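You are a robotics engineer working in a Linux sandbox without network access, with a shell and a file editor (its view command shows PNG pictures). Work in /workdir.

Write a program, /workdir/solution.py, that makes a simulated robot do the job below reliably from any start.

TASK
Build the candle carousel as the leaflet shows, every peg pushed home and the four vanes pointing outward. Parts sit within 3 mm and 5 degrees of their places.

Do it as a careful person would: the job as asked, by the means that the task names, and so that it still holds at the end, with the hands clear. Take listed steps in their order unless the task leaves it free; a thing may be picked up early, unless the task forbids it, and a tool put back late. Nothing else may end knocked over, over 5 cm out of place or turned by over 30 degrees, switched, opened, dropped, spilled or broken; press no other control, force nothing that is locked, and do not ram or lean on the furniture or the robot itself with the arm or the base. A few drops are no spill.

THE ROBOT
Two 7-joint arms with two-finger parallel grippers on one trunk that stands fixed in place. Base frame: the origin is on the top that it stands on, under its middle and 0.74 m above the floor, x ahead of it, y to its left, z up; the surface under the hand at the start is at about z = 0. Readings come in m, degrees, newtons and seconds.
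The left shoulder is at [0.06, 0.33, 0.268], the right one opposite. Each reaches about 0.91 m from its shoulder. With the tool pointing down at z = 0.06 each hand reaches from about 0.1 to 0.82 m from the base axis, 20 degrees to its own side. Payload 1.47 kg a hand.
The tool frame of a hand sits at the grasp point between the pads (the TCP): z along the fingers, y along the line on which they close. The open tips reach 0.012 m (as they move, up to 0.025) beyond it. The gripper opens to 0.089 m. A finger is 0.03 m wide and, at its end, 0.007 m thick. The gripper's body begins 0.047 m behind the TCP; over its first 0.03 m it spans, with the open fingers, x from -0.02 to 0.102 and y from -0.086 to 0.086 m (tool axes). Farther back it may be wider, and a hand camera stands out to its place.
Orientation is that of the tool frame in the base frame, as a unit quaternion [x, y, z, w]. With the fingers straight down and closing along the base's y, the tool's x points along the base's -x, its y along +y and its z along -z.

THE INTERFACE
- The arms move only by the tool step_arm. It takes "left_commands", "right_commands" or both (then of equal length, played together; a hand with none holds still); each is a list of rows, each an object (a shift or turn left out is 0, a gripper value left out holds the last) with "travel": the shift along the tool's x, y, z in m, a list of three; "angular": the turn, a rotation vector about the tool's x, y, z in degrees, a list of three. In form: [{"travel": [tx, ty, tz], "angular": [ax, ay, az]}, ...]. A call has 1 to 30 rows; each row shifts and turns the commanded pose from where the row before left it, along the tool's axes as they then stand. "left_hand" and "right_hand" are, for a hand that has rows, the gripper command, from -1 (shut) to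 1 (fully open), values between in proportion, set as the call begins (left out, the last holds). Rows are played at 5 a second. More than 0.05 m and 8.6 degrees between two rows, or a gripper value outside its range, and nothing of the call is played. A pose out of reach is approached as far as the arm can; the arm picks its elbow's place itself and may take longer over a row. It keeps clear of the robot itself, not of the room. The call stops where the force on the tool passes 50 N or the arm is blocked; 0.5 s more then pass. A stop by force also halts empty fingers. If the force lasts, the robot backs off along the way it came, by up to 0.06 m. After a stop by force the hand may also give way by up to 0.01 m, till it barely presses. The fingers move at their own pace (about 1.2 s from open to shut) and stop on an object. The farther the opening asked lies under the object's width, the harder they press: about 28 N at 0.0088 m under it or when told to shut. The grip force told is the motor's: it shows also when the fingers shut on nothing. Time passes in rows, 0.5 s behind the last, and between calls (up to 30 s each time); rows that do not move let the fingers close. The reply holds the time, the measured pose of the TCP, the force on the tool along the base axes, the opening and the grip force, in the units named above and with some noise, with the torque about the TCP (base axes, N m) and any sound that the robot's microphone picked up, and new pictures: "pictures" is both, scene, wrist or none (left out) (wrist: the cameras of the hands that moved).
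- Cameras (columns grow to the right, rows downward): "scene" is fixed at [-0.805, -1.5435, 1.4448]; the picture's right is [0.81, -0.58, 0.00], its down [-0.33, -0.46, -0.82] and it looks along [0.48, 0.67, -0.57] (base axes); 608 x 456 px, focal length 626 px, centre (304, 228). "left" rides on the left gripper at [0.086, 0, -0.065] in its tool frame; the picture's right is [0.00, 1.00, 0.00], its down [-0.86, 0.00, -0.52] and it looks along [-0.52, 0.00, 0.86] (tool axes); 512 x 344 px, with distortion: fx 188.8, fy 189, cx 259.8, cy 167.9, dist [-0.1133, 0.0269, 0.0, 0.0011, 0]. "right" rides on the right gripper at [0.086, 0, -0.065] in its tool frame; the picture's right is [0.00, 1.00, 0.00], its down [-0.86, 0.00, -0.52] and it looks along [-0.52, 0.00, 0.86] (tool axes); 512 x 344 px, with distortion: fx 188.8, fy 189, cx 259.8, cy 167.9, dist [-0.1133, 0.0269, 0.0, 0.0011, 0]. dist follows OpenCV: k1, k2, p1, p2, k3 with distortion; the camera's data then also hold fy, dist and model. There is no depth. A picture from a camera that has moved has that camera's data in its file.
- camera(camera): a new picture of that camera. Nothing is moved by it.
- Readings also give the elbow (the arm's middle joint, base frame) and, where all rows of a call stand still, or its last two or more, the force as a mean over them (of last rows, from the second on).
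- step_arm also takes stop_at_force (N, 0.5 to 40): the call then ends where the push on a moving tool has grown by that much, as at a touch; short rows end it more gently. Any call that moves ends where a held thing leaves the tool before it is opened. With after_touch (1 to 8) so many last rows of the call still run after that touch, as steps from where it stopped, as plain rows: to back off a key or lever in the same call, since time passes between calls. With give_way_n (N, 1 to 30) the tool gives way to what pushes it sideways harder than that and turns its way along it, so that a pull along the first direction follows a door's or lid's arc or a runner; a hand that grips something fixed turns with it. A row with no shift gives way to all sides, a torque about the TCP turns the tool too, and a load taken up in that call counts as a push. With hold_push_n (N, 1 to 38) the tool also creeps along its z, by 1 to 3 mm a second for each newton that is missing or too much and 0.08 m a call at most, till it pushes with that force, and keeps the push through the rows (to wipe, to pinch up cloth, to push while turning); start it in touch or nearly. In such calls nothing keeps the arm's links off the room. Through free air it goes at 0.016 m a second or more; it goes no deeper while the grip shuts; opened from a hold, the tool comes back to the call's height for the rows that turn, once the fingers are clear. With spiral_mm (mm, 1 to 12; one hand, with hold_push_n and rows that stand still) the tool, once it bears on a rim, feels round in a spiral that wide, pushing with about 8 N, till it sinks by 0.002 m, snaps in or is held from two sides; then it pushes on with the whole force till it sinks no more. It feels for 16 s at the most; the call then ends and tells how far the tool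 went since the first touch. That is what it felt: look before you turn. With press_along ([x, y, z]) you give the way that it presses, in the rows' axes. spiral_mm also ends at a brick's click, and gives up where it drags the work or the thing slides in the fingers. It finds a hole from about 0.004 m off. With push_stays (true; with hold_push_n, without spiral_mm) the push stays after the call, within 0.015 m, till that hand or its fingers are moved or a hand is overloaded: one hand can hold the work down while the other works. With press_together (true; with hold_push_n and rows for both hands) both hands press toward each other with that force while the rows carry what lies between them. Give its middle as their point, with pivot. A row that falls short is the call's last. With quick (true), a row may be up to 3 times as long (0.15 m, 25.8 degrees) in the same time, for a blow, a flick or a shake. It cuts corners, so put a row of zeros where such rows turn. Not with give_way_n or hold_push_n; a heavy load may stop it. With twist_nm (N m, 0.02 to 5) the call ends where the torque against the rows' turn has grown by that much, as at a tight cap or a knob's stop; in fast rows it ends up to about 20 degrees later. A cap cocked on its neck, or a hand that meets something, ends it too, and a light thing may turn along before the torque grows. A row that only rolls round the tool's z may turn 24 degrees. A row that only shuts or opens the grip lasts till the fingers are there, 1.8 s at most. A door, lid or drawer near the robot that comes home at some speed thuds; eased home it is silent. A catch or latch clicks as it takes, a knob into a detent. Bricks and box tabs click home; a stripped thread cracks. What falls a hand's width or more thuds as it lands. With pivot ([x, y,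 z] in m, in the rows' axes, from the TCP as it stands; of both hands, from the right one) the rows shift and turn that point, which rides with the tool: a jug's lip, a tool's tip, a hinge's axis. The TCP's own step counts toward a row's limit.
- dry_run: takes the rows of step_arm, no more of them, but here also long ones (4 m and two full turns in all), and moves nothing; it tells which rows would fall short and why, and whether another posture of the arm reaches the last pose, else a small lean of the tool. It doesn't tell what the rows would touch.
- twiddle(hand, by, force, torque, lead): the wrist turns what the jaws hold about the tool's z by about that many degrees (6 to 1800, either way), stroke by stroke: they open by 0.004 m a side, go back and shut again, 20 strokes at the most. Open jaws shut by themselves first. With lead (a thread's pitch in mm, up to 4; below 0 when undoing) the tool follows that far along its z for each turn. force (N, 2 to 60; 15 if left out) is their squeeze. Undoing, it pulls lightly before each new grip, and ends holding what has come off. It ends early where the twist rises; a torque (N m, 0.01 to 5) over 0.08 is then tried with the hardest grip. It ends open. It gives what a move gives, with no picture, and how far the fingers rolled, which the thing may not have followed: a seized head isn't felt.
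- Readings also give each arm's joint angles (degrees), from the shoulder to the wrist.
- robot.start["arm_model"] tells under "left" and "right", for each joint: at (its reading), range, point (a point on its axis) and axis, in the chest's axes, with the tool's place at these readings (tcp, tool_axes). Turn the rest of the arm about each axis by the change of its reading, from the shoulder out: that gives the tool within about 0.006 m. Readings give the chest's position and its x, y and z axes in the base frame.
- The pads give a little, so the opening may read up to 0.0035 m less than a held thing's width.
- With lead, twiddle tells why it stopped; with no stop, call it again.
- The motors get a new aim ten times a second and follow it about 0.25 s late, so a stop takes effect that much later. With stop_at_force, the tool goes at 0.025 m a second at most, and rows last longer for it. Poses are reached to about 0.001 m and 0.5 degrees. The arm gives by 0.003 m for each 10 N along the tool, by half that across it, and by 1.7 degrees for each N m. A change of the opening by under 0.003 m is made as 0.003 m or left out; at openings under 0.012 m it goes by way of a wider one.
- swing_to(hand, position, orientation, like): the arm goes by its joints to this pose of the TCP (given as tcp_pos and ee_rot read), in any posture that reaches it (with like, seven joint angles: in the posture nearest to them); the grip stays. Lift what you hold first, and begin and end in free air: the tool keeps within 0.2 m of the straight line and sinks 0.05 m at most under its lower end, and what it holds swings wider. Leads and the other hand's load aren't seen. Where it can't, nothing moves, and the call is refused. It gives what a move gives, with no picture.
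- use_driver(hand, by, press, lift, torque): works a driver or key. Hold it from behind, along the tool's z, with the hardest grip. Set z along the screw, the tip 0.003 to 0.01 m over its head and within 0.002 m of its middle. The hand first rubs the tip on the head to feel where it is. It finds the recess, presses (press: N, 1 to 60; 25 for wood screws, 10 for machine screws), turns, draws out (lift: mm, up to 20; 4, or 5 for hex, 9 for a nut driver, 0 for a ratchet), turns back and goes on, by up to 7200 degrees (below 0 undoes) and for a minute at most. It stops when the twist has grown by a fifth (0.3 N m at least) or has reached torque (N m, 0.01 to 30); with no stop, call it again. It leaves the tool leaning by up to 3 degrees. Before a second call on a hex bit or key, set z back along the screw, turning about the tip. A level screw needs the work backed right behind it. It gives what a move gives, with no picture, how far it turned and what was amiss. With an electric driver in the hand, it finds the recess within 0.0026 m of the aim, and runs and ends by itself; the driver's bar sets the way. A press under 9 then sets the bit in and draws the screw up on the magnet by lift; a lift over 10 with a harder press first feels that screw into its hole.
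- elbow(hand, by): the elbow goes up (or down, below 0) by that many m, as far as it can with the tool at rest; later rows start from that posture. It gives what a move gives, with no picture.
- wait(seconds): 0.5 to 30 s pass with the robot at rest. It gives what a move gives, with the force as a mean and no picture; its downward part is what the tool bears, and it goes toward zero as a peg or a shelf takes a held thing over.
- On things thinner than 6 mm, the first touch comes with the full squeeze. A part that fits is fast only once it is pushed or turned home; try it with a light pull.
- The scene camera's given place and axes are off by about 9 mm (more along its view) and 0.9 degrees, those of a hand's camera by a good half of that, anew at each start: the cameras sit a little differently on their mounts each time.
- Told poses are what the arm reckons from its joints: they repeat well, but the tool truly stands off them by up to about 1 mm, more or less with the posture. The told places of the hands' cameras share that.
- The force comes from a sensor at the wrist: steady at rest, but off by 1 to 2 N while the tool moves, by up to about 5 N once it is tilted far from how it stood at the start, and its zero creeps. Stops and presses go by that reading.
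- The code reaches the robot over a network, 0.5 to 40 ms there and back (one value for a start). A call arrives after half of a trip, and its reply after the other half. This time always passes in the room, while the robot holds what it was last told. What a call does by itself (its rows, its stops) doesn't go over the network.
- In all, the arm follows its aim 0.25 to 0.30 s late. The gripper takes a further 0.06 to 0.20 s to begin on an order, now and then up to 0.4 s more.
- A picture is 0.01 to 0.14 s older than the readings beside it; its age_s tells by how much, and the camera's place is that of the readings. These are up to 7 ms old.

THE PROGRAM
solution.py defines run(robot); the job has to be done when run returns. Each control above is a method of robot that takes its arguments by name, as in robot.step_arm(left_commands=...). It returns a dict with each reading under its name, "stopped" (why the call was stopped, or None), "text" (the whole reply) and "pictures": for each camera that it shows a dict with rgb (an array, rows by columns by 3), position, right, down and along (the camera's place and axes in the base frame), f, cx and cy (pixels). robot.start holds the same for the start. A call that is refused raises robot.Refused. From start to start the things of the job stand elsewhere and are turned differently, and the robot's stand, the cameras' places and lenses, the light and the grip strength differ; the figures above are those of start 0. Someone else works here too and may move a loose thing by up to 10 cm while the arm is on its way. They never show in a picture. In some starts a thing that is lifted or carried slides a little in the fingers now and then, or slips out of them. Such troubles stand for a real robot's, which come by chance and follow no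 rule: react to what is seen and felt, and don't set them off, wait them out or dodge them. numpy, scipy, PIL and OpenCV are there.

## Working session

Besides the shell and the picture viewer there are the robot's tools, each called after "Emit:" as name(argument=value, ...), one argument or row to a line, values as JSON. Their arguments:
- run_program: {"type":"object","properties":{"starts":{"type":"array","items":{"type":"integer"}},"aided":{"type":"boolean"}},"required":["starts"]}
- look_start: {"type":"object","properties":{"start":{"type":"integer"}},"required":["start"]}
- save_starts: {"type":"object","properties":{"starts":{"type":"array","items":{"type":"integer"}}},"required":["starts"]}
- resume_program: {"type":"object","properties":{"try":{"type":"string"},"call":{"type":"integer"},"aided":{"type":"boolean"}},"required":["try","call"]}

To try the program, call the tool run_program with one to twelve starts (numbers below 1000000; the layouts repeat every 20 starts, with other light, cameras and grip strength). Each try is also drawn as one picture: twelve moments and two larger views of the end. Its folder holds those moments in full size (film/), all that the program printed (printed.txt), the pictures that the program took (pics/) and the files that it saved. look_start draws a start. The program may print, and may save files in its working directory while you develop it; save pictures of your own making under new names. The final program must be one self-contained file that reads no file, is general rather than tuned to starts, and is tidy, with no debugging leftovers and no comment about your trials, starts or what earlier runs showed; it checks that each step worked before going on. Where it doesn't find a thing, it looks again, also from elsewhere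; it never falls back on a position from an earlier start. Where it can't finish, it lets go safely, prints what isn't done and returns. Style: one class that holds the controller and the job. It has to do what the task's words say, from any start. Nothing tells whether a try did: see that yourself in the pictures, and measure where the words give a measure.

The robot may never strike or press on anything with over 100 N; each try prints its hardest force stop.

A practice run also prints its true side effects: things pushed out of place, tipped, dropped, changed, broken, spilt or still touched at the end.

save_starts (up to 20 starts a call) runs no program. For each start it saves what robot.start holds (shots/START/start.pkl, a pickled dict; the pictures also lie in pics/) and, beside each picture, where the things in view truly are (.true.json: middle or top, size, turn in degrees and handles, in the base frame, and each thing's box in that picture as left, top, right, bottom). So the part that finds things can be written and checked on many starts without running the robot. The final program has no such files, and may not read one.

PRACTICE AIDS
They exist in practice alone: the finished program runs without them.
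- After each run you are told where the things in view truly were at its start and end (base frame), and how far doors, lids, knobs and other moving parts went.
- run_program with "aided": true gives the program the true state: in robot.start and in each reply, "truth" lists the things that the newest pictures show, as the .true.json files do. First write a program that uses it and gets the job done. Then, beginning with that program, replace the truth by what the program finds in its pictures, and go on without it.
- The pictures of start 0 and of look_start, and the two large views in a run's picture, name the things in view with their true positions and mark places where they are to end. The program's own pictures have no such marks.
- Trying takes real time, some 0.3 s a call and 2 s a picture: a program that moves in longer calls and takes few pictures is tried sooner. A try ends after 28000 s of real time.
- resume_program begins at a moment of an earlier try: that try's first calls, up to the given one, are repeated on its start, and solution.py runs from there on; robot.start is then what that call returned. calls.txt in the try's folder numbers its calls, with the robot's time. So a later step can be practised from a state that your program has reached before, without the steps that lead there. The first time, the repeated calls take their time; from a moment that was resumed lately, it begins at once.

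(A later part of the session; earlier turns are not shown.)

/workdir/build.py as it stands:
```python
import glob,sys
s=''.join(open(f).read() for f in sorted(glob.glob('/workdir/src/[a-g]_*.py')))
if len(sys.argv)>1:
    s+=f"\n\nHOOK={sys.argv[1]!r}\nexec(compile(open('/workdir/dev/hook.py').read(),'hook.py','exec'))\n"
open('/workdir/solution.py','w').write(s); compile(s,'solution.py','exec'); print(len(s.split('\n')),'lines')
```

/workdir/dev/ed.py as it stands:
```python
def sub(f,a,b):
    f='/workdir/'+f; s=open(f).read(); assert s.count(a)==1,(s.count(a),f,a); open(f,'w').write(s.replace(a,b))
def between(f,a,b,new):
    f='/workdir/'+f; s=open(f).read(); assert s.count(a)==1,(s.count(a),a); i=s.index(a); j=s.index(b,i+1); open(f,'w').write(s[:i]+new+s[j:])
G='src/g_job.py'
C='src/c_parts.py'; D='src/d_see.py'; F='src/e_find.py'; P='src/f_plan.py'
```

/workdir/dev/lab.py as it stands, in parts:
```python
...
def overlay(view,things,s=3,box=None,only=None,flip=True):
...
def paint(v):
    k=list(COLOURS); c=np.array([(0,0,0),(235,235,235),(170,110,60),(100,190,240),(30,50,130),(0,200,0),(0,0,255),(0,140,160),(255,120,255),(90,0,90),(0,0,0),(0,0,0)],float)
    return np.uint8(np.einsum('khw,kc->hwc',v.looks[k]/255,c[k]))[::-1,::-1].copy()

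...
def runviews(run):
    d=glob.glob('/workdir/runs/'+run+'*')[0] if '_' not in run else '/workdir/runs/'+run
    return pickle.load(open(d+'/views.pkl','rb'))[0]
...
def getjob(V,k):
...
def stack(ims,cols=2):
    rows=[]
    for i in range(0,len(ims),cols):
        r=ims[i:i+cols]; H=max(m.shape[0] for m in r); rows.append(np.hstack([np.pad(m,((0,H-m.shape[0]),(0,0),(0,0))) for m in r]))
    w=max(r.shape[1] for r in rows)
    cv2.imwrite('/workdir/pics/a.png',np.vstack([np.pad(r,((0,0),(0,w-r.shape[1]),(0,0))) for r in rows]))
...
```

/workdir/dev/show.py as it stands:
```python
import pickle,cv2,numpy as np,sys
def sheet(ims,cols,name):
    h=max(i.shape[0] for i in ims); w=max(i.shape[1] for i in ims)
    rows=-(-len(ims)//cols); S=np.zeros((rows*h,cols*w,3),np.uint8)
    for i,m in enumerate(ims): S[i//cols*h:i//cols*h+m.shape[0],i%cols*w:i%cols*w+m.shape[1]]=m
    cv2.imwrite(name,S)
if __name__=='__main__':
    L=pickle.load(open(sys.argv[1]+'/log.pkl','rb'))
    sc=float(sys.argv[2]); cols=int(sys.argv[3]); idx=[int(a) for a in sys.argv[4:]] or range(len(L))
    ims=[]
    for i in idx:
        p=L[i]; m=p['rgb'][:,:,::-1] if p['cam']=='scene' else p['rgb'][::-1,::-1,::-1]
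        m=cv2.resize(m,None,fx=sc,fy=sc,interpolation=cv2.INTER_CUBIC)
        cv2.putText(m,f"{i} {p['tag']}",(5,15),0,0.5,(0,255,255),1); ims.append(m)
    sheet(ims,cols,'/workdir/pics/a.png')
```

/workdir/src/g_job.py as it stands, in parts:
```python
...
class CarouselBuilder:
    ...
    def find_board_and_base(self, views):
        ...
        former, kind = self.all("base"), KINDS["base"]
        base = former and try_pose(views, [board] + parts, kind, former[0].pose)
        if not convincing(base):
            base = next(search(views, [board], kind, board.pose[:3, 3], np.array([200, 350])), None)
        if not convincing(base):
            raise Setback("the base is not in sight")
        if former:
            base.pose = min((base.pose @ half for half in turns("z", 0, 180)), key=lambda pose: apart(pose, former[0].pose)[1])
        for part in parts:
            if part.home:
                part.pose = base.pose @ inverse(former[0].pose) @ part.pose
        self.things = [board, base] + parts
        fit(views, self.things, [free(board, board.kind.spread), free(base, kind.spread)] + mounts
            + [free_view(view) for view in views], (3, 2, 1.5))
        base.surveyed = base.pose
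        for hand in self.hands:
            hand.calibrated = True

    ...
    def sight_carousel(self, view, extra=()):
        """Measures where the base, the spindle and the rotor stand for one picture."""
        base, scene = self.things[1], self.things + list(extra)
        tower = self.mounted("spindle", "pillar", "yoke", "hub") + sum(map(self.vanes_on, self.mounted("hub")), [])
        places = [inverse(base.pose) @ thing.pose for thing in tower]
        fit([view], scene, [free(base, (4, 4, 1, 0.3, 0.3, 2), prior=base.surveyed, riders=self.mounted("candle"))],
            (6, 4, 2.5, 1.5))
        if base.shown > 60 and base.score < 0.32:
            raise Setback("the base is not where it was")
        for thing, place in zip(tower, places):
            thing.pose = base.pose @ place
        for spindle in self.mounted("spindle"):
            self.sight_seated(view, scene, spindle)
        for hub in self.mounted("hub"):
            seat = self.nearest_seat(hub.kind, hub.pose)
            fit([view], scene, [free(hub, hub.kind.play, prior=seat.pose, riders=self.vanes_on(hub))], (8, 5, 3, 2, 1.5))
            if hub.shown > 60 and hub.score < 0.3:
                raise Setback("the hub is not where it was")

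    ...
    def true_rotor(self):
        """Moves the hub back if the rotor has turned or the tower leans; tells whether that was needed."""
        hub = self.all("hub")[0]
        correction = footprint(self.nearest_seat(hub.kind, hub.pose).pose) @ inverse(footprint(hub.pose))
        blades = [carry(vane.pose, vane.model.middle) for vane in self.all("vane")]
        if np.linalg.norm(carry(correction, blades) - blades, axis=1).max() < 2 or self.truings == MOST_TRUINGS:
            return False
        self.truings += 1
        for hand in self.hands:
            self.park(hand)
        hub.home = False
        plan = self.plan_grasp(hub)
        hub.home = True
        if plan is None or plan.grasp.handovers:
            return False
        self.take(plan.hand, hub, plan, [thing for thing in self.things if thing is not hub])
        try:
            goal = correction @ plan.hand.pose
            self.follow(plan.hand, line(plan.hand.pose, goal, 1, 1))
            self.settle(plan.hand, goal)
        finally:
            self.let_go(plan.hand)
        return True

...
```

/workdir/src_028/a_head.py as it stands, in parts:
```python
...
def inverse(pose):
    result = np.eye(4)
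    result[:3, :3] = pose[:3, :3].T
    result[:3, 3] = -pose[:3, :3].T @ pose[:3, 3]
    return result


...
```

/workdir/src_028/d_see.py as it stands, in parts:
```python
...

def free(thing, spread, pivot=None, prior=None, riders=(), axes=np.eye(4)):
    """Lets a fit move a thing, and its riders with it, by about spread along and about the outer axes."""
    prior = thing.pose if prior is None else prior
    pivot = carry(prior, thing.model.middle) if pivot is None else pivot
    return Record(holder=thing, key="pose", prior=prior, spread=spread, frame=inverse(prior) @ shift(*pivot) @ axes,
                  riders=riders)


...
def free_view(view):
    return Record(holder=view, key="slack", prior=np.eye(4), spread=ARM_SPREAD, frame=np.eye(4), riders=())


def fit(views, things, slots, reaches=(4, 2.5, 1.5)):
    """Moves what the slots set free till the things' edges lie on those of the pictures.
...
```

View /workdir/runs/028_start338/film.png

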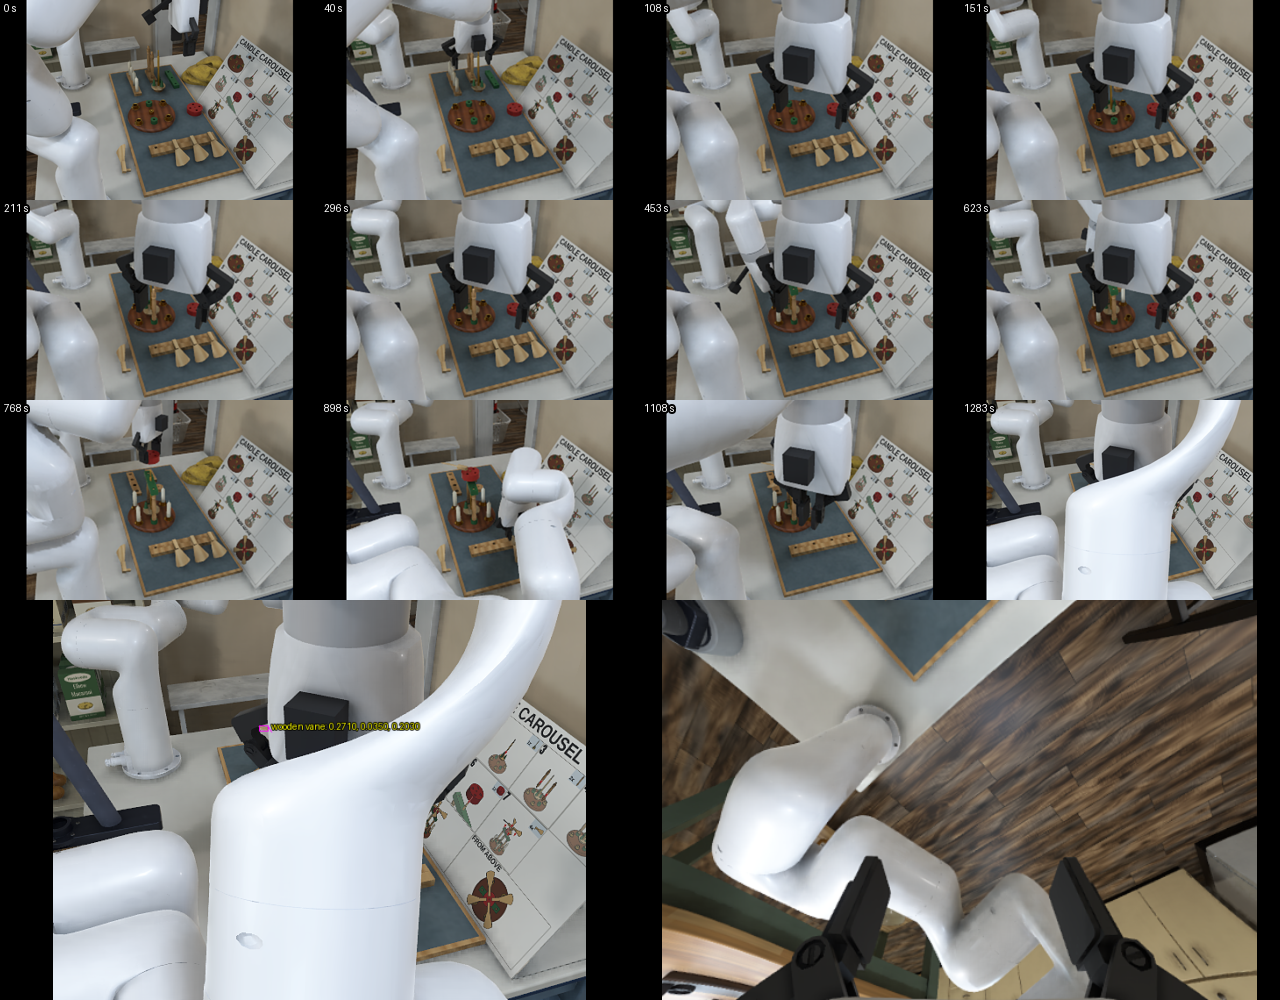

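```bash
cd /workdir && sed -n '10,25p;243,256p;274,400p' runs/028_start320/log.txt | grep -v "unconv\| seen \| look \| dry " | cut -c1-220
```

```text
  52.7  28.8  mounts [-5.6 -2.8  2.5  0.6 -0.0 -0.1] [-1.0 -3.4 -0.3  0.2  0.1  0.0] told [0.0 0.0 0.0] [0.0 0.0 0.0]
  52.7  28.8     board [291 -25  14] yaw 0 tilt 0.0 err [1.4 0.5 0.0] true -90/0.0 sc 0.74 n 6371 c -1.00 
  52.7  28.8     base [276 -25  28] yaw 90 tilt 0.3 err [ 1.3  0.3 -0.2] true -90/0.0 sc 0.74 n 3136 c 0.91 
  52.7  28.8     spindle [321 115 103] yaw -90 tilt 0.2 err [1.2 0.4 0.5] true -90/0.0 sc 0.76 n 645 c 0.84 
  52.7  28.8     pillar [316 191  82] yaw 0 tilt 0.1 err [1.3 0.6 0.3] true -90/0.0 sc 0.71 n 205 c 0.97 
  52.7  28.8     pillar [316 245  82] yaw 0 tilt 0.0 err [1.0 0.5 0.3] true -90/0.0 sc 0.72 n 186 c 0.98 
  52.7  28.8     candle [231 116  50] yaw 0 tilt 0.7 err [ 1.1  1.0 -0.3] true -90/0.0 sc 0.86 n 120 c 0.84 
  52.7  28.8     candle [231 161  50] yaw 0 tilt 0.9 err [ 1.1  1.0 -0.3] true -90/0.0 sc 0.78 n 106 c 0.79 
  52.7  28.8     candle [231 205  50] yaw 0 tilt 0.2 err [ 1.2  0.5 -0.2] true -90/0.0 sc 0.81 n 108 c 0.85 
  52.7  28.8     candle [231 250  50] yaw 0 tilt 0.4 err [ 1.1  0.4 -0.3] true -90/0.0 sc 0.75 n 93 c 0.83 
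  52.7  28.8     vane [ 276 -252   28] yaw -90 tilt 3.7 err [ 1.5  0.8 -0.0] true -90/3.0 sc 0.89 n 262 c 0.97 
  52.7  28.8     vane [ 337 -252   28] yaw -90 tilt 3.6 err [ 1.6  0.7 -0.1] true -90/3.0 sc 0.89 n 263 c 0.98 
  52.7  28.8     vane [ 397 -252   28] yaw -90 tilt 3.6 err [ 1.7  0.8 -0.3] true -90/3.0 sc 0.89 n 306 c 0.98 
  52.7  28.8     hub [ 391 -140   23] yaw -90 tilt 0.4 err [1.4 0.4 0.9] true -90/0.0 sc 0.83 n 568 c 0.94 
  52.7  28.8     yoke [396 166  21] yaw 90 tilt 1.4 err [1.2 0.6 0.7] true -90/0.0 sc 0.86 n 465 c 0.96 
  52.7  28.8     vane [  56 -196   12] yaw 21 tilt 74.5 err [ 1.3  0.4 -0.1] true 22/77.0 sc 0.74 n 259 c 0.97 
1071.7 101.7    !! take RuntimeError('the vane is not where it was')
1077.8 101.7  survey
1086.2 101.7   residual [2.6 0.2]
1126.8 115.4  mounts [-5.6 -2.8  2.5  0.6 -0.0 -0.1] [-1.0 -3.4 -0.3  0.2  0.1  0.0] told [0.0 0.0 0.0] [0.0 0.0 0.0]
1126.8 115.4     board [291 -25  14] yaw 0 tilt 0.0 err [ 0.7  0.5 -0.0] true -90/0.0 sc 0.84 n 6090 c -1.00 
1126.8 115.4     base [276 -25  28] yaw 90 tilt 0.2 err [0.9 0.2 0.1] true -90/0.0 sc 0.67 n 1648 c 0.80 
1126.8 115.4     spindle [276 -26 119] yaw -121 tilt 0.7 err [0.9 0.5 1.3] true -121/0.0 sc 0.84 n 36 c 0.88 HOME
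1126.8 115.4     pillar [276 -75 100] yaw -15 tilt 0.3 err [ 1.2 -0.1  2.3] true -102/0.0 sc 0.83 n 82 c 0.98 HOME
1126.8 115.4     pillar [276  25 100] yaw 105 tilt 0.1 err [0.9 0.3 2.3] true 17/0.0 sc 0.82 n 104 c 0.96 HOME
1126.8 115.4     yoke [276 -25 162] yaw 91 tilt 0.4 err [ 1.1 -0.1  1.4] true -90/0.0 sc 0.81 n 185 c 0.96 HOME
1126.8 115.4     candle [224 -69  68] yaw -15 tilt 0.4 err [0.7 0.2 1.8] true -105/0.0 sc 0.77 n 20 c 0.91 HOME
1126.8 115.4     candle [328  19  68] yaw 120 tilt 0.3 err [1.0 0.2 1.9] true 28/0.0 sc 0.69 n 18 c 0.92 HOME
1126.8 115.4     candle [223  19  68] yaw -150 tilt 0.4 err [0.4 0.9 1.9] true 120/0.0 sc 0.00 n 0 c 0.91 HOME
1126.8 115.4     candle [328 -69  68] yaw 30 tilt 0.6 err [0.3 0.4 1.7] true -57/0.0 sc 0.00 n 0 c 0.92 HOME
1126.8 115.4     hub [276 -26 194] yaw 135 tilt 1.5 err [0.6 0.2 1.0] true 135/1.0 sc 0.77 n 115 c 0.96 HOME
1126.8 115.4     vane [232  17 205] yaw 135 tilt 2.5 err [ 0.5 -0.1  1.8] true 135/3.0 sc 0.88 n 108 c 0.96 HOME
1126.8 115.4     vane [233 -69 203] yaw -135 tilt 3.1 err [ 0.9 -0.1  1.1] true -135/3.0 sc 0.88 n 184 c 0.96 HOME
1126.8 115.4     vane [319 -69 204] yaw -45 tilt 3.6 err [0.8 0.0 0.9] true -45/3.0 sc 0.78 n 95 c 0.96 HOME
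1126.8 115.4     vane [  55 -196   12] yaw 22 tilt 75.1 err [-0.0 -0.1  0.3] true 22/77.0 sc 0.75 n 264 c 0.97 
1126.8 115.4  == pick vane call 787
1166.4 118.0    took w 2.3 F [ 1.0  0.1 -0.3]
1170.8 118.3   load vane [  57 -194   72] yaw 20 tilt 74.9 err [1.2 0.7 1.6] true 20/76.0 sc 0.74 n 70 c 0.94 moved [0.4 0.3 0.3 0.3 0.2 0.4]
1170.8 118.3  == deliver right call 818
1171.9 118.6   load vane [  57 -194   72] yaw 20 tilt 74.9 err [1.2 0.8 1.6] true 20/76.0 sc 0.73 n 70 c 0.94 moved [ 0.0 -0.0  0.0 -0.1  0.0 -0.1]
1171.9 119.1   meeting ('[400   0 330] yaw 167 tilt 54', '[410  76 295] yaw -58 tilt 54', 'cost 16.8 27.3')
1179.9 119.4   load vane [415  35 297] yaw -60 tilt 53.7 err [ 1.0 -0.7  1.1] true -59/55.0 sc 0.76 n 75 c 0.97 moved [-0.1  0.2  0.3  0.1  1.3 -0.5]
1188.2 119.6     residual [2.1 0.5]
1199.7 119.8    took w 12.0 F [-0.7  0.0  0.0]
1208.8 119.8  == deliver left call 845
1209.6 120.1   load vane [415  37 297] yaw -60 tilt 54.0 err [1.3 0.6 0.7] true -59/55.0 sc 0.87 n 44 c 0.96 moved [-0.2  0.2 -0.2 -0.1  0.1  0.0]
1209.6 120.2   seat [296  -7 233] yaw 45 tilt 2 cost 2.5
1220.7 120.6    load vane [318  16 232] yaw 45 tilt 1.5 err [ 1.2 -0.5  1.6] true 46/1.0 sc 0.80 n 40 c 0.97 moved [ 0.1 -0.0 -0.1  0.0  0.0 -0.0]
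1220.7 121.2    sight base [276 -26  28] yaw 90 tilt 0.1 err [ 1.4 -1.0 -0.3] true -90/0.0 sc 0.72 n 143 c 0.80 ; spindle [276 -26 118] yaw -120 tilt 0.2 err [1.2 0.1 0.2] true -121/0.0 sc 0.66 n 38 c 0.88 ; hub [276 -26
1243.8 121.2    feed True [2:-0.0,-0.0] (-0.0,-0.1,0.9|-0.4,0.0,1.0) (-0.0,0.1,0.9|-0.5,-0.0,2.7) (0.4,0.6,0.8|-0.7,-0.1,4.5) (0.6,0.7,0.9|-0.6,0.1,3.0)
1249.9 122.0    sight base [276 -26  28] yaw 90 tilt 0.1 err [ 1.4 -1.3 -0.2] true -90/0.0 sc 0.68 n 142 c 0.80 ; spindle [277 -26 118] yaw -120 tilt 0.3 err [ 0.7 -0.9  0.3] true -121/0.0 sc 0.65 n 27 c 0.88 ; hub [277 
1249.9 122.2   seated vane [320  18 203] yaw 45 tilt 2.8 err [0.5 0.1 1.1] true 45/3.0 sc 0.87 n 118 c 0.98
1249.9 122.2  survey
1299.2 130.8  mounts [-5.6 -2.8  2.5  0.6 -0.0 -0.1] [-1.0 -3.4 -0.3  0.2  0.1  0.0] told [0.0 0.0 0.0] [0.0 0.0 0.0]
1299.2 130.8     board [291 -25  14] yaw 0 tilt 0.0 err [ 0.7  0.2 -0.0] true -90/0.0 sc 0.84 n 6001 c -1.00 
1299.2 130.8     base [276 -25  28] yaw 90 tilt 0.3 err [ 0.9 -0.1  0.2] true -90/0.0 sc 0.67 n 1611 c 0.81 
1299.2 130.8     spindle [276 -25 119] yaw -121 tilt 0.4 err [0.5 0.1 1.2] true -121/0.0 sc 0.65 n 27 c 0.88 HOME
1299.2 130.8     pillar [276 -75 102] yaw -15 tilt 0.2 err [ 1.1 -0.3  3.8] true -102/0.0 sc 0.83 n 82 c 0.98 
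1299.2 130.8     pillar [276  26 102] yaw 105 tilt 0.2 err [1.0 0.8 3.8] true 17/0.0 sc 0.82 n 104 c 0.96 HOME
1299.2 130.8     yoke [276 -25 163] yaw 91 tilt 0.5 err [1.1 0.3 2.1] true -90/0.0 sc 0.81 n 185 c 0.96 HOME
1299.2 130.8     candle [224 -69  69] yaw -15 tilt 0.9 err [ 0.8 -0.4  3.3] true -105/0.0 sc 0.00 n 0 c 0.91 
1299.2 130.8     candle [328  20  69] yaw 120 tilt 0.8 err [0.7 0.6 3.3] true 28/0.0 sc 0.00 n 0 c 0.92 HOME
1299.2 130.8     candle [223  19  70] yaw -150 tilt 0.7 err [0.5 1.2 3.5] true 120/0.0 sc 0.92 n 20 c 0.91 HOME
1299.2 130.8     candle [328 -68  69] yaw 30 tilt 0.8 err [0.1 0.7 2.9] true -57/0.0 sc 0.83 n 19 c 0.92 HOME
1299.2 130.8     hub [277 -24 194] yaw 135 tilt 0.4 err [0.7 0.6 1.0] true 135/1.0 sc 0.68 n 78 c 0.96 HOME
1299.2 130.8     vane [234  18 205] yaw 135 tilt 3.0 err [ 1.1 -0.0  1.7] true 135/3.0 sc 0.83 n 125 c 0.96 HOME
1299.2 130.8     vane [234 -67 204] yaw -135 tilt 1.8 err [1.2 0.8 1.2] true -135/2.0 sc 0.85 n 127 c 0.96 HOME
1299.2 130.8     vane [320 -67 204] yaw -46 tilt 2.3 err [0.8 0.8 0.8] true -45/3.0 sc 0.86 n 172 c 0.96 HOME
1299.2 130.8     vane [319  19 204] yaw 45 tilt 3.4 err [0.4 0.7 1.6] true 45/3.0 sc 0.87 n 118 c 0.98 HOME
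1299.2 130.8  == pick pillar call 897
1313.4 221.9  !! pick RuntimeError('no pillar is in sight that a hand can take')
1313.4 221.9  survey
1388.6 230.5  mounts [-5.6 -2.8  2.5  0.6 -0.0 -0.1] [-1.0 -3.4 -0.3  0.2  0.1  0.0] told [0.0 0.0 0.0] [0.0 0.0 0.0]
1388.6 230.5     board [291 -25  14] yaw 0 tilt 0.0 err [ 0.7  0.5 -0.0] true -90/0.0 sc 0.84 n 6035 c -1.00 
1388.6 230.5     base [276 -25  28] yaw 90 tilt 0.2 err [0.9 0.1 0.0] true -90/0.0 sc 0.67 n 1590 c 0.82 
1388.6 230.5     spindle [277 -25 120] yaw -121 tilt 0.5 err [ 0.5 -0.1  1.6] true -121/0.0 sc 0.65 n 27 c 0.88 HOME
1388.6 230.5     pillar [276 -75 100] yaw -16 tilt 0.2 err [1.2 0.0 2.0] true -102/0.0 sc 0.83 n 82 c 0.98 HOME
1388.6 230.5     pillar [276  25 103] yaw 105 tilt 0.5 err [1.0 0.1 4.9] true 17/0.0 sc 0.82 n 104 c 0.96 
1388.6 230.5     yoke [276 -25 163] yaw 91 tilt 0.3 err [ 1.1 -0.2  1.8] true -90/0.0 sc 0.81 n 185 c 0.96 HOME
1388.6 230.5     candle [224 -69  68] yaw -12 tilt 0.2 err [0.7 0.1 1.5] true -105/0.0 sc 0.00 n 0 c 0.91 HOME
1388.6 230.5     candle [328  20  71] yaw 120 tilt 1.2 err [0.6 1.3 4.8] true 28/0.0 sc 0.00 n 0 c 0.92 
1388.6 230.5     candle [224  19  71] yaw -150 tilt 0.5 err [0.5 0.9 5.0] true 120/0.0 sc 0.92 n 20 c 0.91 
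1388.6 230.5     candle [328 -69  71] yaw 30 tilt 1.3 err [0.2 0.1 4.6] true -57/0.0 sc 0.83 n 19 c 0.92 
1388.6 230.5     hub [277 -25 194] yaw 135 tilt 1.4 err [0.7 0.4 0.8] true 135/1.0 sc 0.68 n 78 c 0.96 HOME
1388.6 230.5     vane [234  18 205] yaw 135 tilt 3.0 err [0.7 0.2 1.7] true 135/3.0 sc 0.83 n 125 c 0.96 HOME
1388.6 230.5     vane [234 -68 204] yaw -135 tilt 1.8 err [1.4 0.2 1.4] true -135/2.0 sc 0.85 n 127 c 0.96 HOME
1388.6 230.5     vane [320 -67 204] yaw -45 tilt 2.5 err [1.2 0.5 0.9] true -45/3.0 sc 0.86 n 172 c 0.96 HOME
1388.6 230.5     vane [319  18 204] yaw 45 tilt 2.8 err [0.1 0.4 1.5] true 45/3.0 sc 0.87 n 118 c 0.98 HOME
1388.6 230.5  == pick pillar call 920
1403.1 324.8  !! pick RuntimeError('no pillar is in sight that a hand can take')
1403.1 324.8  survey
1480.5 334.4  mounts [-5.6 -2.8  2.5  0.6 -0.0 -0.1] [-1.0 -3.4 -0.3  0.2  0.1  0.0] told [0.0 0.0 0.0] [0.0 0.0 0.0]
1480.5 334.4     board [291 -25  14] yaw 0 tilt 0.0 err [ 0.7  0.3 -0.0] true -90/0.0 sc 0.84 n 6021 c -1.00 
1480.5 334.4     base [276 -25  28] yaw 90 tilt 0.2 err [0.9 0.1 0.4] true -90/0.0 sc 0.69 n 1612 c 0.83 
1480.5 334.4     spindle [276 -25 120] yaw -121 tilt 0.5 err [ 0.3 -0.0  1.6] true -121/0.0 sc 0.65 n 27 c 0.88 HOME
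1480.5 334.4     pillar [276 -75 102] yaw -16 tilt 0.2 err [ 1.0 -0.2  3.6] true -102/0.0 sc 0.83 n 82 c 0.98 HOME
1480.5 334.4     pillar [276  25 100] yaw 105 tilt 0.4 err [1.0 0.4 1.8] true 17/0.0 sc 0.82 n 104 c 0.96 HOME
1480.5 334.4     yoke [276 -24 163] yaw 91 tilt 0.6 err [1.2 0.7 2.4] true -90/0.0 sc 0.81 n 185 c 0.96 HOME
1480.5 334.4     candle [224 -69  69] yaw -12 tilt 0.8 err [ 0.8 -0.3  3.2] true -105/0.0 sc 0.00 n 0 c 0.91 HOME
1480.5 334.4     candle [328  19  68] yaw 120 tilt 1.1 err [0.8 0.2 2.1] true 28/0.0 sc 0.00 n 0 c 0.92 HOME
1480.5 334.4     candle [223  19  68] yaw -150 tilt 0.2 err [0.5 0.9 1.6] true 120/0.0 sc 0.92 n 20 c 0.91 HOME
1480.5 334.4     candle [328 -68  67] yaw 30 tilt 2.2 err [0.2 1.1 1.3] true -57/0.0 sc 0.83 n 19 c 0.92 HOME
1480.5 334.4     hub [277 -24 194] yaw 135 tilt 0.3 err [0.7 0.6 0.9] true 135/1.0 sc 0.68 n 78 c 0.96 HOME
1480.5 334.4     vane [234  18 205] yaw 135 tilt 2.8 err [1.0 0.1 1.7] true 135/3.0 sc 0.83 n 125 c 0.96 HOME
1480.5 334.4     vane [234 -67 204] yaw -135 tilt 1.7 err [1.3 0.9 1.3] true -135/2.0 sc 0.85 n 127 c 0.96 HOME
1480.5 334.4     vane [320 -67 204] yaw -45 tilt 2.4 err [0.8 0.8 1.0] true -45/3.0 sc 0.86 n 172 c 0.96 HOME
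1480.5 334.4     vane [319  19 204] yaw 46 tilt 3.4 err [0.4 0.7 1.6] true 45/3.0 sc 0.87 n 118 c 0.98 HOME
1480.5 334.4  == true call 942
1480.5 334.4  truing False
```

```bash
cd /workdir && cat dev/v.py && cd dev && timeout 100 python3 v.py 028_start320 83 && sed -n 243p ../runs/028_start320/log.txt
```

```text
# python3 v.py RUN k[:x0,y0,x1,y1][+] ... ; raw + overlay (+: after the job's fits)
from lab import *
V=runviews(sys.argv[1]); ims=[]; os.system('rm -f /workdir/pics/a.png')
for a in sys.argv[2:]:
    after=a.endswith('+'); a=a.rstrip('+')
    k,_,b=a.partition(':'); j,h,v=getjob(V,int(k)); box=tuple(map(int,b.split(','))) if b else None
    L=[h.load] if h.load else []
    if after:
        if L: j.sight_load(h,v)
        j.sight_carousel(v,L)
    s=1.25 if box is None else min(640/(box[2]-box[0]),480/(box[3]-box[1]))
    ims.append(overlay(v,[],s,box)); ims.append(overlay(v,j.things+L,s,box))
stack(ims)
1071.7 100.8     look 70 right [ 133 -219   81] yaw -138 tilt 46
```

```bash
cd /workdir/dev && timeout 100 python3 - <<'E'
from lab import *
V=runviews('028_start320'); j,h,v=getjob(V,70)
stack([overlay(v,j.things,1.25),cv2.resize(paint(v),None,fx=1.25,fy=1.25)])
E
```

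```text
(no output)
```

View /workdir/pics/a.png

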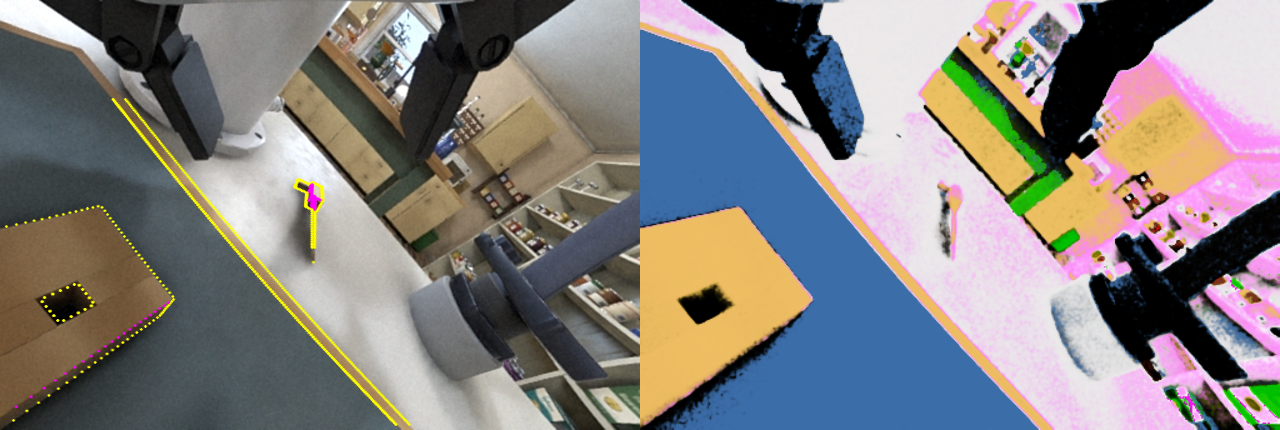

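```bash
cd /workdir && cat > /tmp/e.py <<'E'
import sys; sys.path.insert(0,'dev')
from ed import *
sub(G,'''        for part in parts:
            if part.home:
                part.pose = base.pose @ inverse(former[0].pose) @ part.pose
        self.things = [board, base] + parts
        fit(views, self.things, [free(board, board.kind.spread), free(base, kind.spread)] + mounts
            + [free_view(view) for view in views], (3, 2, 1.5))
        base.surveyed = base.pose
''','''        places = [(part, inverse(former[0].pose) @ part.pose) for part in parts if part.home]
        self.things = [board, base] + parts
        place_on(base, places)
        fit(views, self.things, [free(board, board.kind.spread), free(base, kind.spread)] + mounts
            + [free_view(view) for view in views], (3, 2, 1.5))
        place_on(base, places)
        base.surveyed = base.pose
''')
sub(G,'''        places = [inverse(base.pose) @ thing.pose for thing in tower]
''','''        places = [(part, inverse(base.pose) @ part.pose) for part in tower]
''')
sub(G,'''        for thing, place in zip(tower, places):
            thing.pose = base.pose @ place
''','''        place_on(base, places)
''')
sub(D,'''def free(thing, spread,''','''def place_on(parent, places):
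    """Puts things at their places in a parent's frame."""
    for thing, place in places:
        thing.pose = parent.pose @ place


def free(thing, spread,''')
sub(G,'axis=1).max() < 2 or self.truings','axis=1).max() < 1.7 or self.truings')
E
python3 /tmp/e.py; cat dev/s3.py | head -30; grep -c "truing True" runs/02[58]_*/log.txt | tr '\n' ' '
```

```text
# the job's first survey, offline
from lab import *
import lab
def survey_views(run):
    j=CarouselBuilder.__new__(CarouselBuilder); j.note=lambda r:None; CarouselBuilder.__init__(j,Record(start=None)); views=[]
    if os.path.exists(f'/workdir/runs/{run}/log.pkl'):
        L=load(run)[:8]
        for p in L:
            T=shift(*1000*np.array(p['position'])); T[:3,:3]=np.array([p['right'],p['down'],p['along']]).T
            v=make_view(p['rgb'],(p['f'],p['fy'],p['cx'],p['cy'],*p['dist']),rigid(T)@inverse(MOUNT),j.hands[p['cam']=='right'],89); v.rgb=p['rgb']; views.append(v)
    else:
        L=runviews(run)[:8]
        for d in L:
            rgb=cv2.imdecode(d['png'],1); v=make_view(rgb,d['lens'],d['tool'],j.hands[d['hand']],d['opening']); v.rgb=rgb; views.append(v)
    return j,views,[x for d in L for x in d['truth'] or [] if 'centre' in x]
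if __name__=='__main__':
  verbose=sys.argv[1]=='-v'
  for run in sys.argv[1+verbose:]:
    j,views,TR=survey_views(run); t0=time.time()
    j.find_board_and_base(views); t1=time.time()
    if verbose:
        _tp=lab.try_pose
        def tp(*a,**k):
            t=_tp(*a,**k); print('%.1f'%(time.time()-t1),'g',heading(a[3][:3,0]).round(),lean(a[3]).round(),versus(t,TR),'c %.2f m %.0f'%(t.colour,t.merit)); return t
        lab.try_pose=tp
    j.find_parts(views)
    print('==',run,'t %.0f %.0f'%(t1-t0,time.time()-t1),'missing',[n for n in ORDER if j.missing(KINDS[n])],'rss',__import__('resource').getrusage(0).ru_maxrss//1024,'min sc %.2f c %.2f'%(min(t.score for t in j.things),min(t.colour for t in j.things[1:])),flush=True)
    for t in j.things[1:]:
        c=carry(t.pose,MID[t.kind.name]); e=min([np.linalg.norm(c-1000*np.array(x['centre'])) for x in TR if NAMES.get(x['name'])==t.kind.name] or [99])
        if e>3.5 or t.score<.55 or t.kind.name=='vane' and lean(t.pose)>5: print('   ',versus(t,TR),'c %.2f'%t.colour,flush=True)
runs/025_start202/log.txt:1 runs/025_start204/log.txt:0 runs/025_start208/log.txt:1 runs/025_start212/log.txt:0 runs/025_start213/log.txt:0 runs/025_start217/log.txt:0 runs/025_start302/log.txt:1 runs/025_start304/log.txt:0 runs/025_start305/log.txt:0 runs/025_start307/log.txt:1 runs/028_start217/log.txt:1 runs/028_start320/log.txt:0 runs/028_start321/log.txt:0 runs/028_start326/log.txt:1 runs/028_start329/log.txt:1 runs/028_start330/log.txt:0 runs/028_start331/log.txt:0 runs/028_start334/log.txt:0 runs/028_start335/log.txt:1 runs/028_start338/log.txt:1 
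```

```bash
cd /workdir && python3 build.py && awk 'length>120 {print FILENAME":"FNR": "length": "$0}' src/*.py; python3 -m pyflakes solution.py 2>&1 | head; python3 -m pycodestyle --max-line-length=120 solution.py 2>&1 | head -3
```

```text
1844 lines
src/c_parts.py:90: 123:         grid = np.array(list(itertools.product(*[np.linspace(a, b, int(np.ceil((b - a) / pitch)) + 1) for a, b in sides])))
src/c_parts.py:138: 125:     for angle, flip, (rank, (depth, aside)), skew in itertools.product(range(0, 360, 15), (1, -1), enumerate(places), skews):
src/c_parts.py:142: 128:         found.append(Record(pose=frame @ turn("x", skew) @ back, hold=frame @ back, skew=skew, width=width, site=np.array(site),
src/c_parts.py:148: 121: def make_kind(name, shape, stuff, attitudes, twins=(), count=1, grasps=(), seats=(), racks=(), folds=1, reversible=False,
src/c_parts.py:149: 121:               entry=14, hover=12, aside=0, play=(0.3, 0.3, 0.3, 1, 1, 1), cell=3, yaw_step=15, levels=(0, 6, 12, 20, 28),
src/c_parts.py:170: 122:     make_kind("board", BOARD, FELT, turns("y", 0), cell=6, yaw_step=3, levels=(0,), spread=(20, 20, 0.01, 0.01, 0.01, 5)),
src/c_parts.py:175: 126:               seats=[shift(z=16)], racks=[shift(*SPINDLE_RACK, FELT_LEVEL) @ turn("z", -90)], play=(0.4, 0.4, 0.3, 4, 4, 20)),
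src/c_parts.py:179: 130:     make_kind("yoke", YOKE, GREEN, turns("y", 0, 12, 90) + turns("x", 90), about(8, turns("x", 45, 90)), folds=2, reversible=True,
src/c_parts.py:182: 126:     make_kind("candle", CANDLE, WAX, turns("y", 0, 75, 90, 105), about(37.5, turns("x", 180)), count=4, folds=ROUND, entry=15,
src/c_parts.py:185: 129:     make_kind("hub", HUB, RED, turns("y", 0, 90), about(10, turns("z", 15, 30, 45, 60, 75) + turns("x", 180)), folds=4, entry=25,
src/c_parts.py:187: 130:               grasps=[grasp for spin in turns("z", 0, 22.5, 45, 67.5) for grasp in grips((0, 0, 10), spin[:3, 1], 57, depths=(5,))
src/c_parts.py:189: 128:     make_kind("vane", VANE, WOOD, [pitch @ roll for pitch in turns("y", -12, 0, 12) for roll in turns("x", *range(0, 360, 30))],
src/c_parts.py:190: 141:               about(5.7, [end @ roll for end in (np.eye(4), shift(x=85.6) @ turn("z", 180)) for roll in turns("x", *range(0, 360, 30))][1:]),
src/d_see.py:28: 122:     """A picture in linear light, with the likeness of every pixel.  The colour cast is taken from the felt and the table.
src/d_see.py:37: 123:         tinge = sum(odds[k] @ (some - np.float32(COLOURS[k][0])) for k in (FELT, TABLE)) / (odds[[FELT, TABLE]].sum() + 20)
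src/d_see.py:239: 126:                         setattr(mover, slot.key, rigid(frame @ from_twist(twist) @ inverse(frame) @ getattr(mover, slot.key)))
src/e_find.py:74: 122:         near = np.flatnonzero(np.linalg.norm(seeds - seeds[scores.max((0, 1, 3)).argmax()], axis=1) * cell < 0.5 * margin)
src/e_find.py:78: 127:             poses.append(shift(*(low[:2] + cell * seeds[near[seed]]), levels[level]) @ turn("z", yaws[yaw]) @ kind.rests[rest])
src/f_plan.py:24: 131:     return (np.linalg.norm(tilts, axis=1) / 20) ** 2 + (np.abs(twist) / 150) ** 2 + (np.maximum(np.abs(twist) - 135, 0) / 8) ** 2 \
src/g_job.py:215: 123:             fit(views, [board] + parts, [free(board, kind.spread)] + mounts, (14, 10, 7, 5, 3, 2) if mounts else (7, 4, 2))
src/g_job.py:227: 127:             base.pose = min((base.pose @ half for half in turns("z", 0, 180)), key=lambda pose: apart(pose, former[0].pose)[1])
src/g_job.py:262: 122:             self.things += [thing for thing in doubtful if thing.kind is kind and self.is_new(thing)][:self.missing(kind)]
src/g_job.py:274: 123:             self.admit(try_pose(some, self.things, kind, pose, reaches, np.maximum(kind.play, (1, 1, 0.7, 3, 3, 3)), foot))
src/g_job.py:284: 123:             blades = [complex(*carry(inverse(hub.pose) @ vane.pose, vane.model.middle)[:2]) for vane in self.vanes_on(hub)]
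src/g_job.py:293: 123:         return all(np.linalg.norm(carry(twin.pose, twin.model.middle) - middle) > 10 for twin in self.all(thing.kind.name))
src/g_job.py:313: 130:         rival = likeliest([among_twins([view], others, seen)] + [attempt(shift(*6 * way) @ thing.pose) for way in (X, -X, Y, -Y)])
src/g_job.py:339: 128:             best = max((attempt(hand.gripped, slide, swing) for slide in (0, 15) for swing in (-45, -22, 0, 22, 45)), key=worth)
src/g_job.py:366: 121:             fit([view], scene, [free(hub, hub.kind.play, prior=seat.pose, riders=self.vanes_on(hub))], (8, 5, 3, 2, 1.5))
src/g_job.py:385: 131:         return [Record(pose=parent.pose @ seat, foot=carry(parent.pose, seat[:3, 3])) for parent in parents for seat in kind.seats]
src/g_job.py:392: 130:         options = [Record(pose=seat.pose @ symmetry, foot=seat.foot) for seat in self.seats(kind) for symmetry in kind.symmetries]
src/g_job.py:453: 123:         grasps = [other for other in load.kind.grasps if other.handovers == max(grasp.handovers - 1, 0) and not other.skew]
src/g_job.py:471: 131:             self.prospects[hand.name, id(grasp)] = plan and max(plan.cost + 3 - least_prospect(grasp), 0) + 30 * np.exp(-shown / 6)
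src/g_job.py:497: 129:                         lambda option: self.prospect(option, kind, thing), in_reach, patience=6000 * (1 + min(self.setbacks, 5)))
src/g_job.py:522: 123:                 self.reaches(taker, self.route(taker, backed(meet), obstacles, taking.opening), meet, alone=True) else None
src/g_job.py:629: 131:             return 0 if self.reaches(taker, self.route(taker, backed(meet), self.obstacles(taker), option.opening), meet) else None
src/g_job.py:650: 121:         angles = sorted(np.linspace(0, 360, round(10 * radius), endpoint=False), key=lambda angle: abs(wrap(angle, 180)))
src/g_job.py:651: 126:         ring = [(angle, radius) for angle in angles] + [(0, side * (radius + 0.6 * k)) for k in (1, 2, 3) for side in (1, -1)]
src/g_job.py:737: 127:             cost = self.toil(hand, pose[None])[0] + (x / 80) ** 2 + (y / 250) ** 2 + 600 / apart(footprint(pose), base.pose)[0]
src/g_job.py:741: 123:             return 0 if room(obstacles, line(shift(z=2 * BACK) @ option.pose, option.pose, 30, 1), points) > 15.5 else None
python3.13: No module named pyflakes
python3.13: No module named pycodestyle
```

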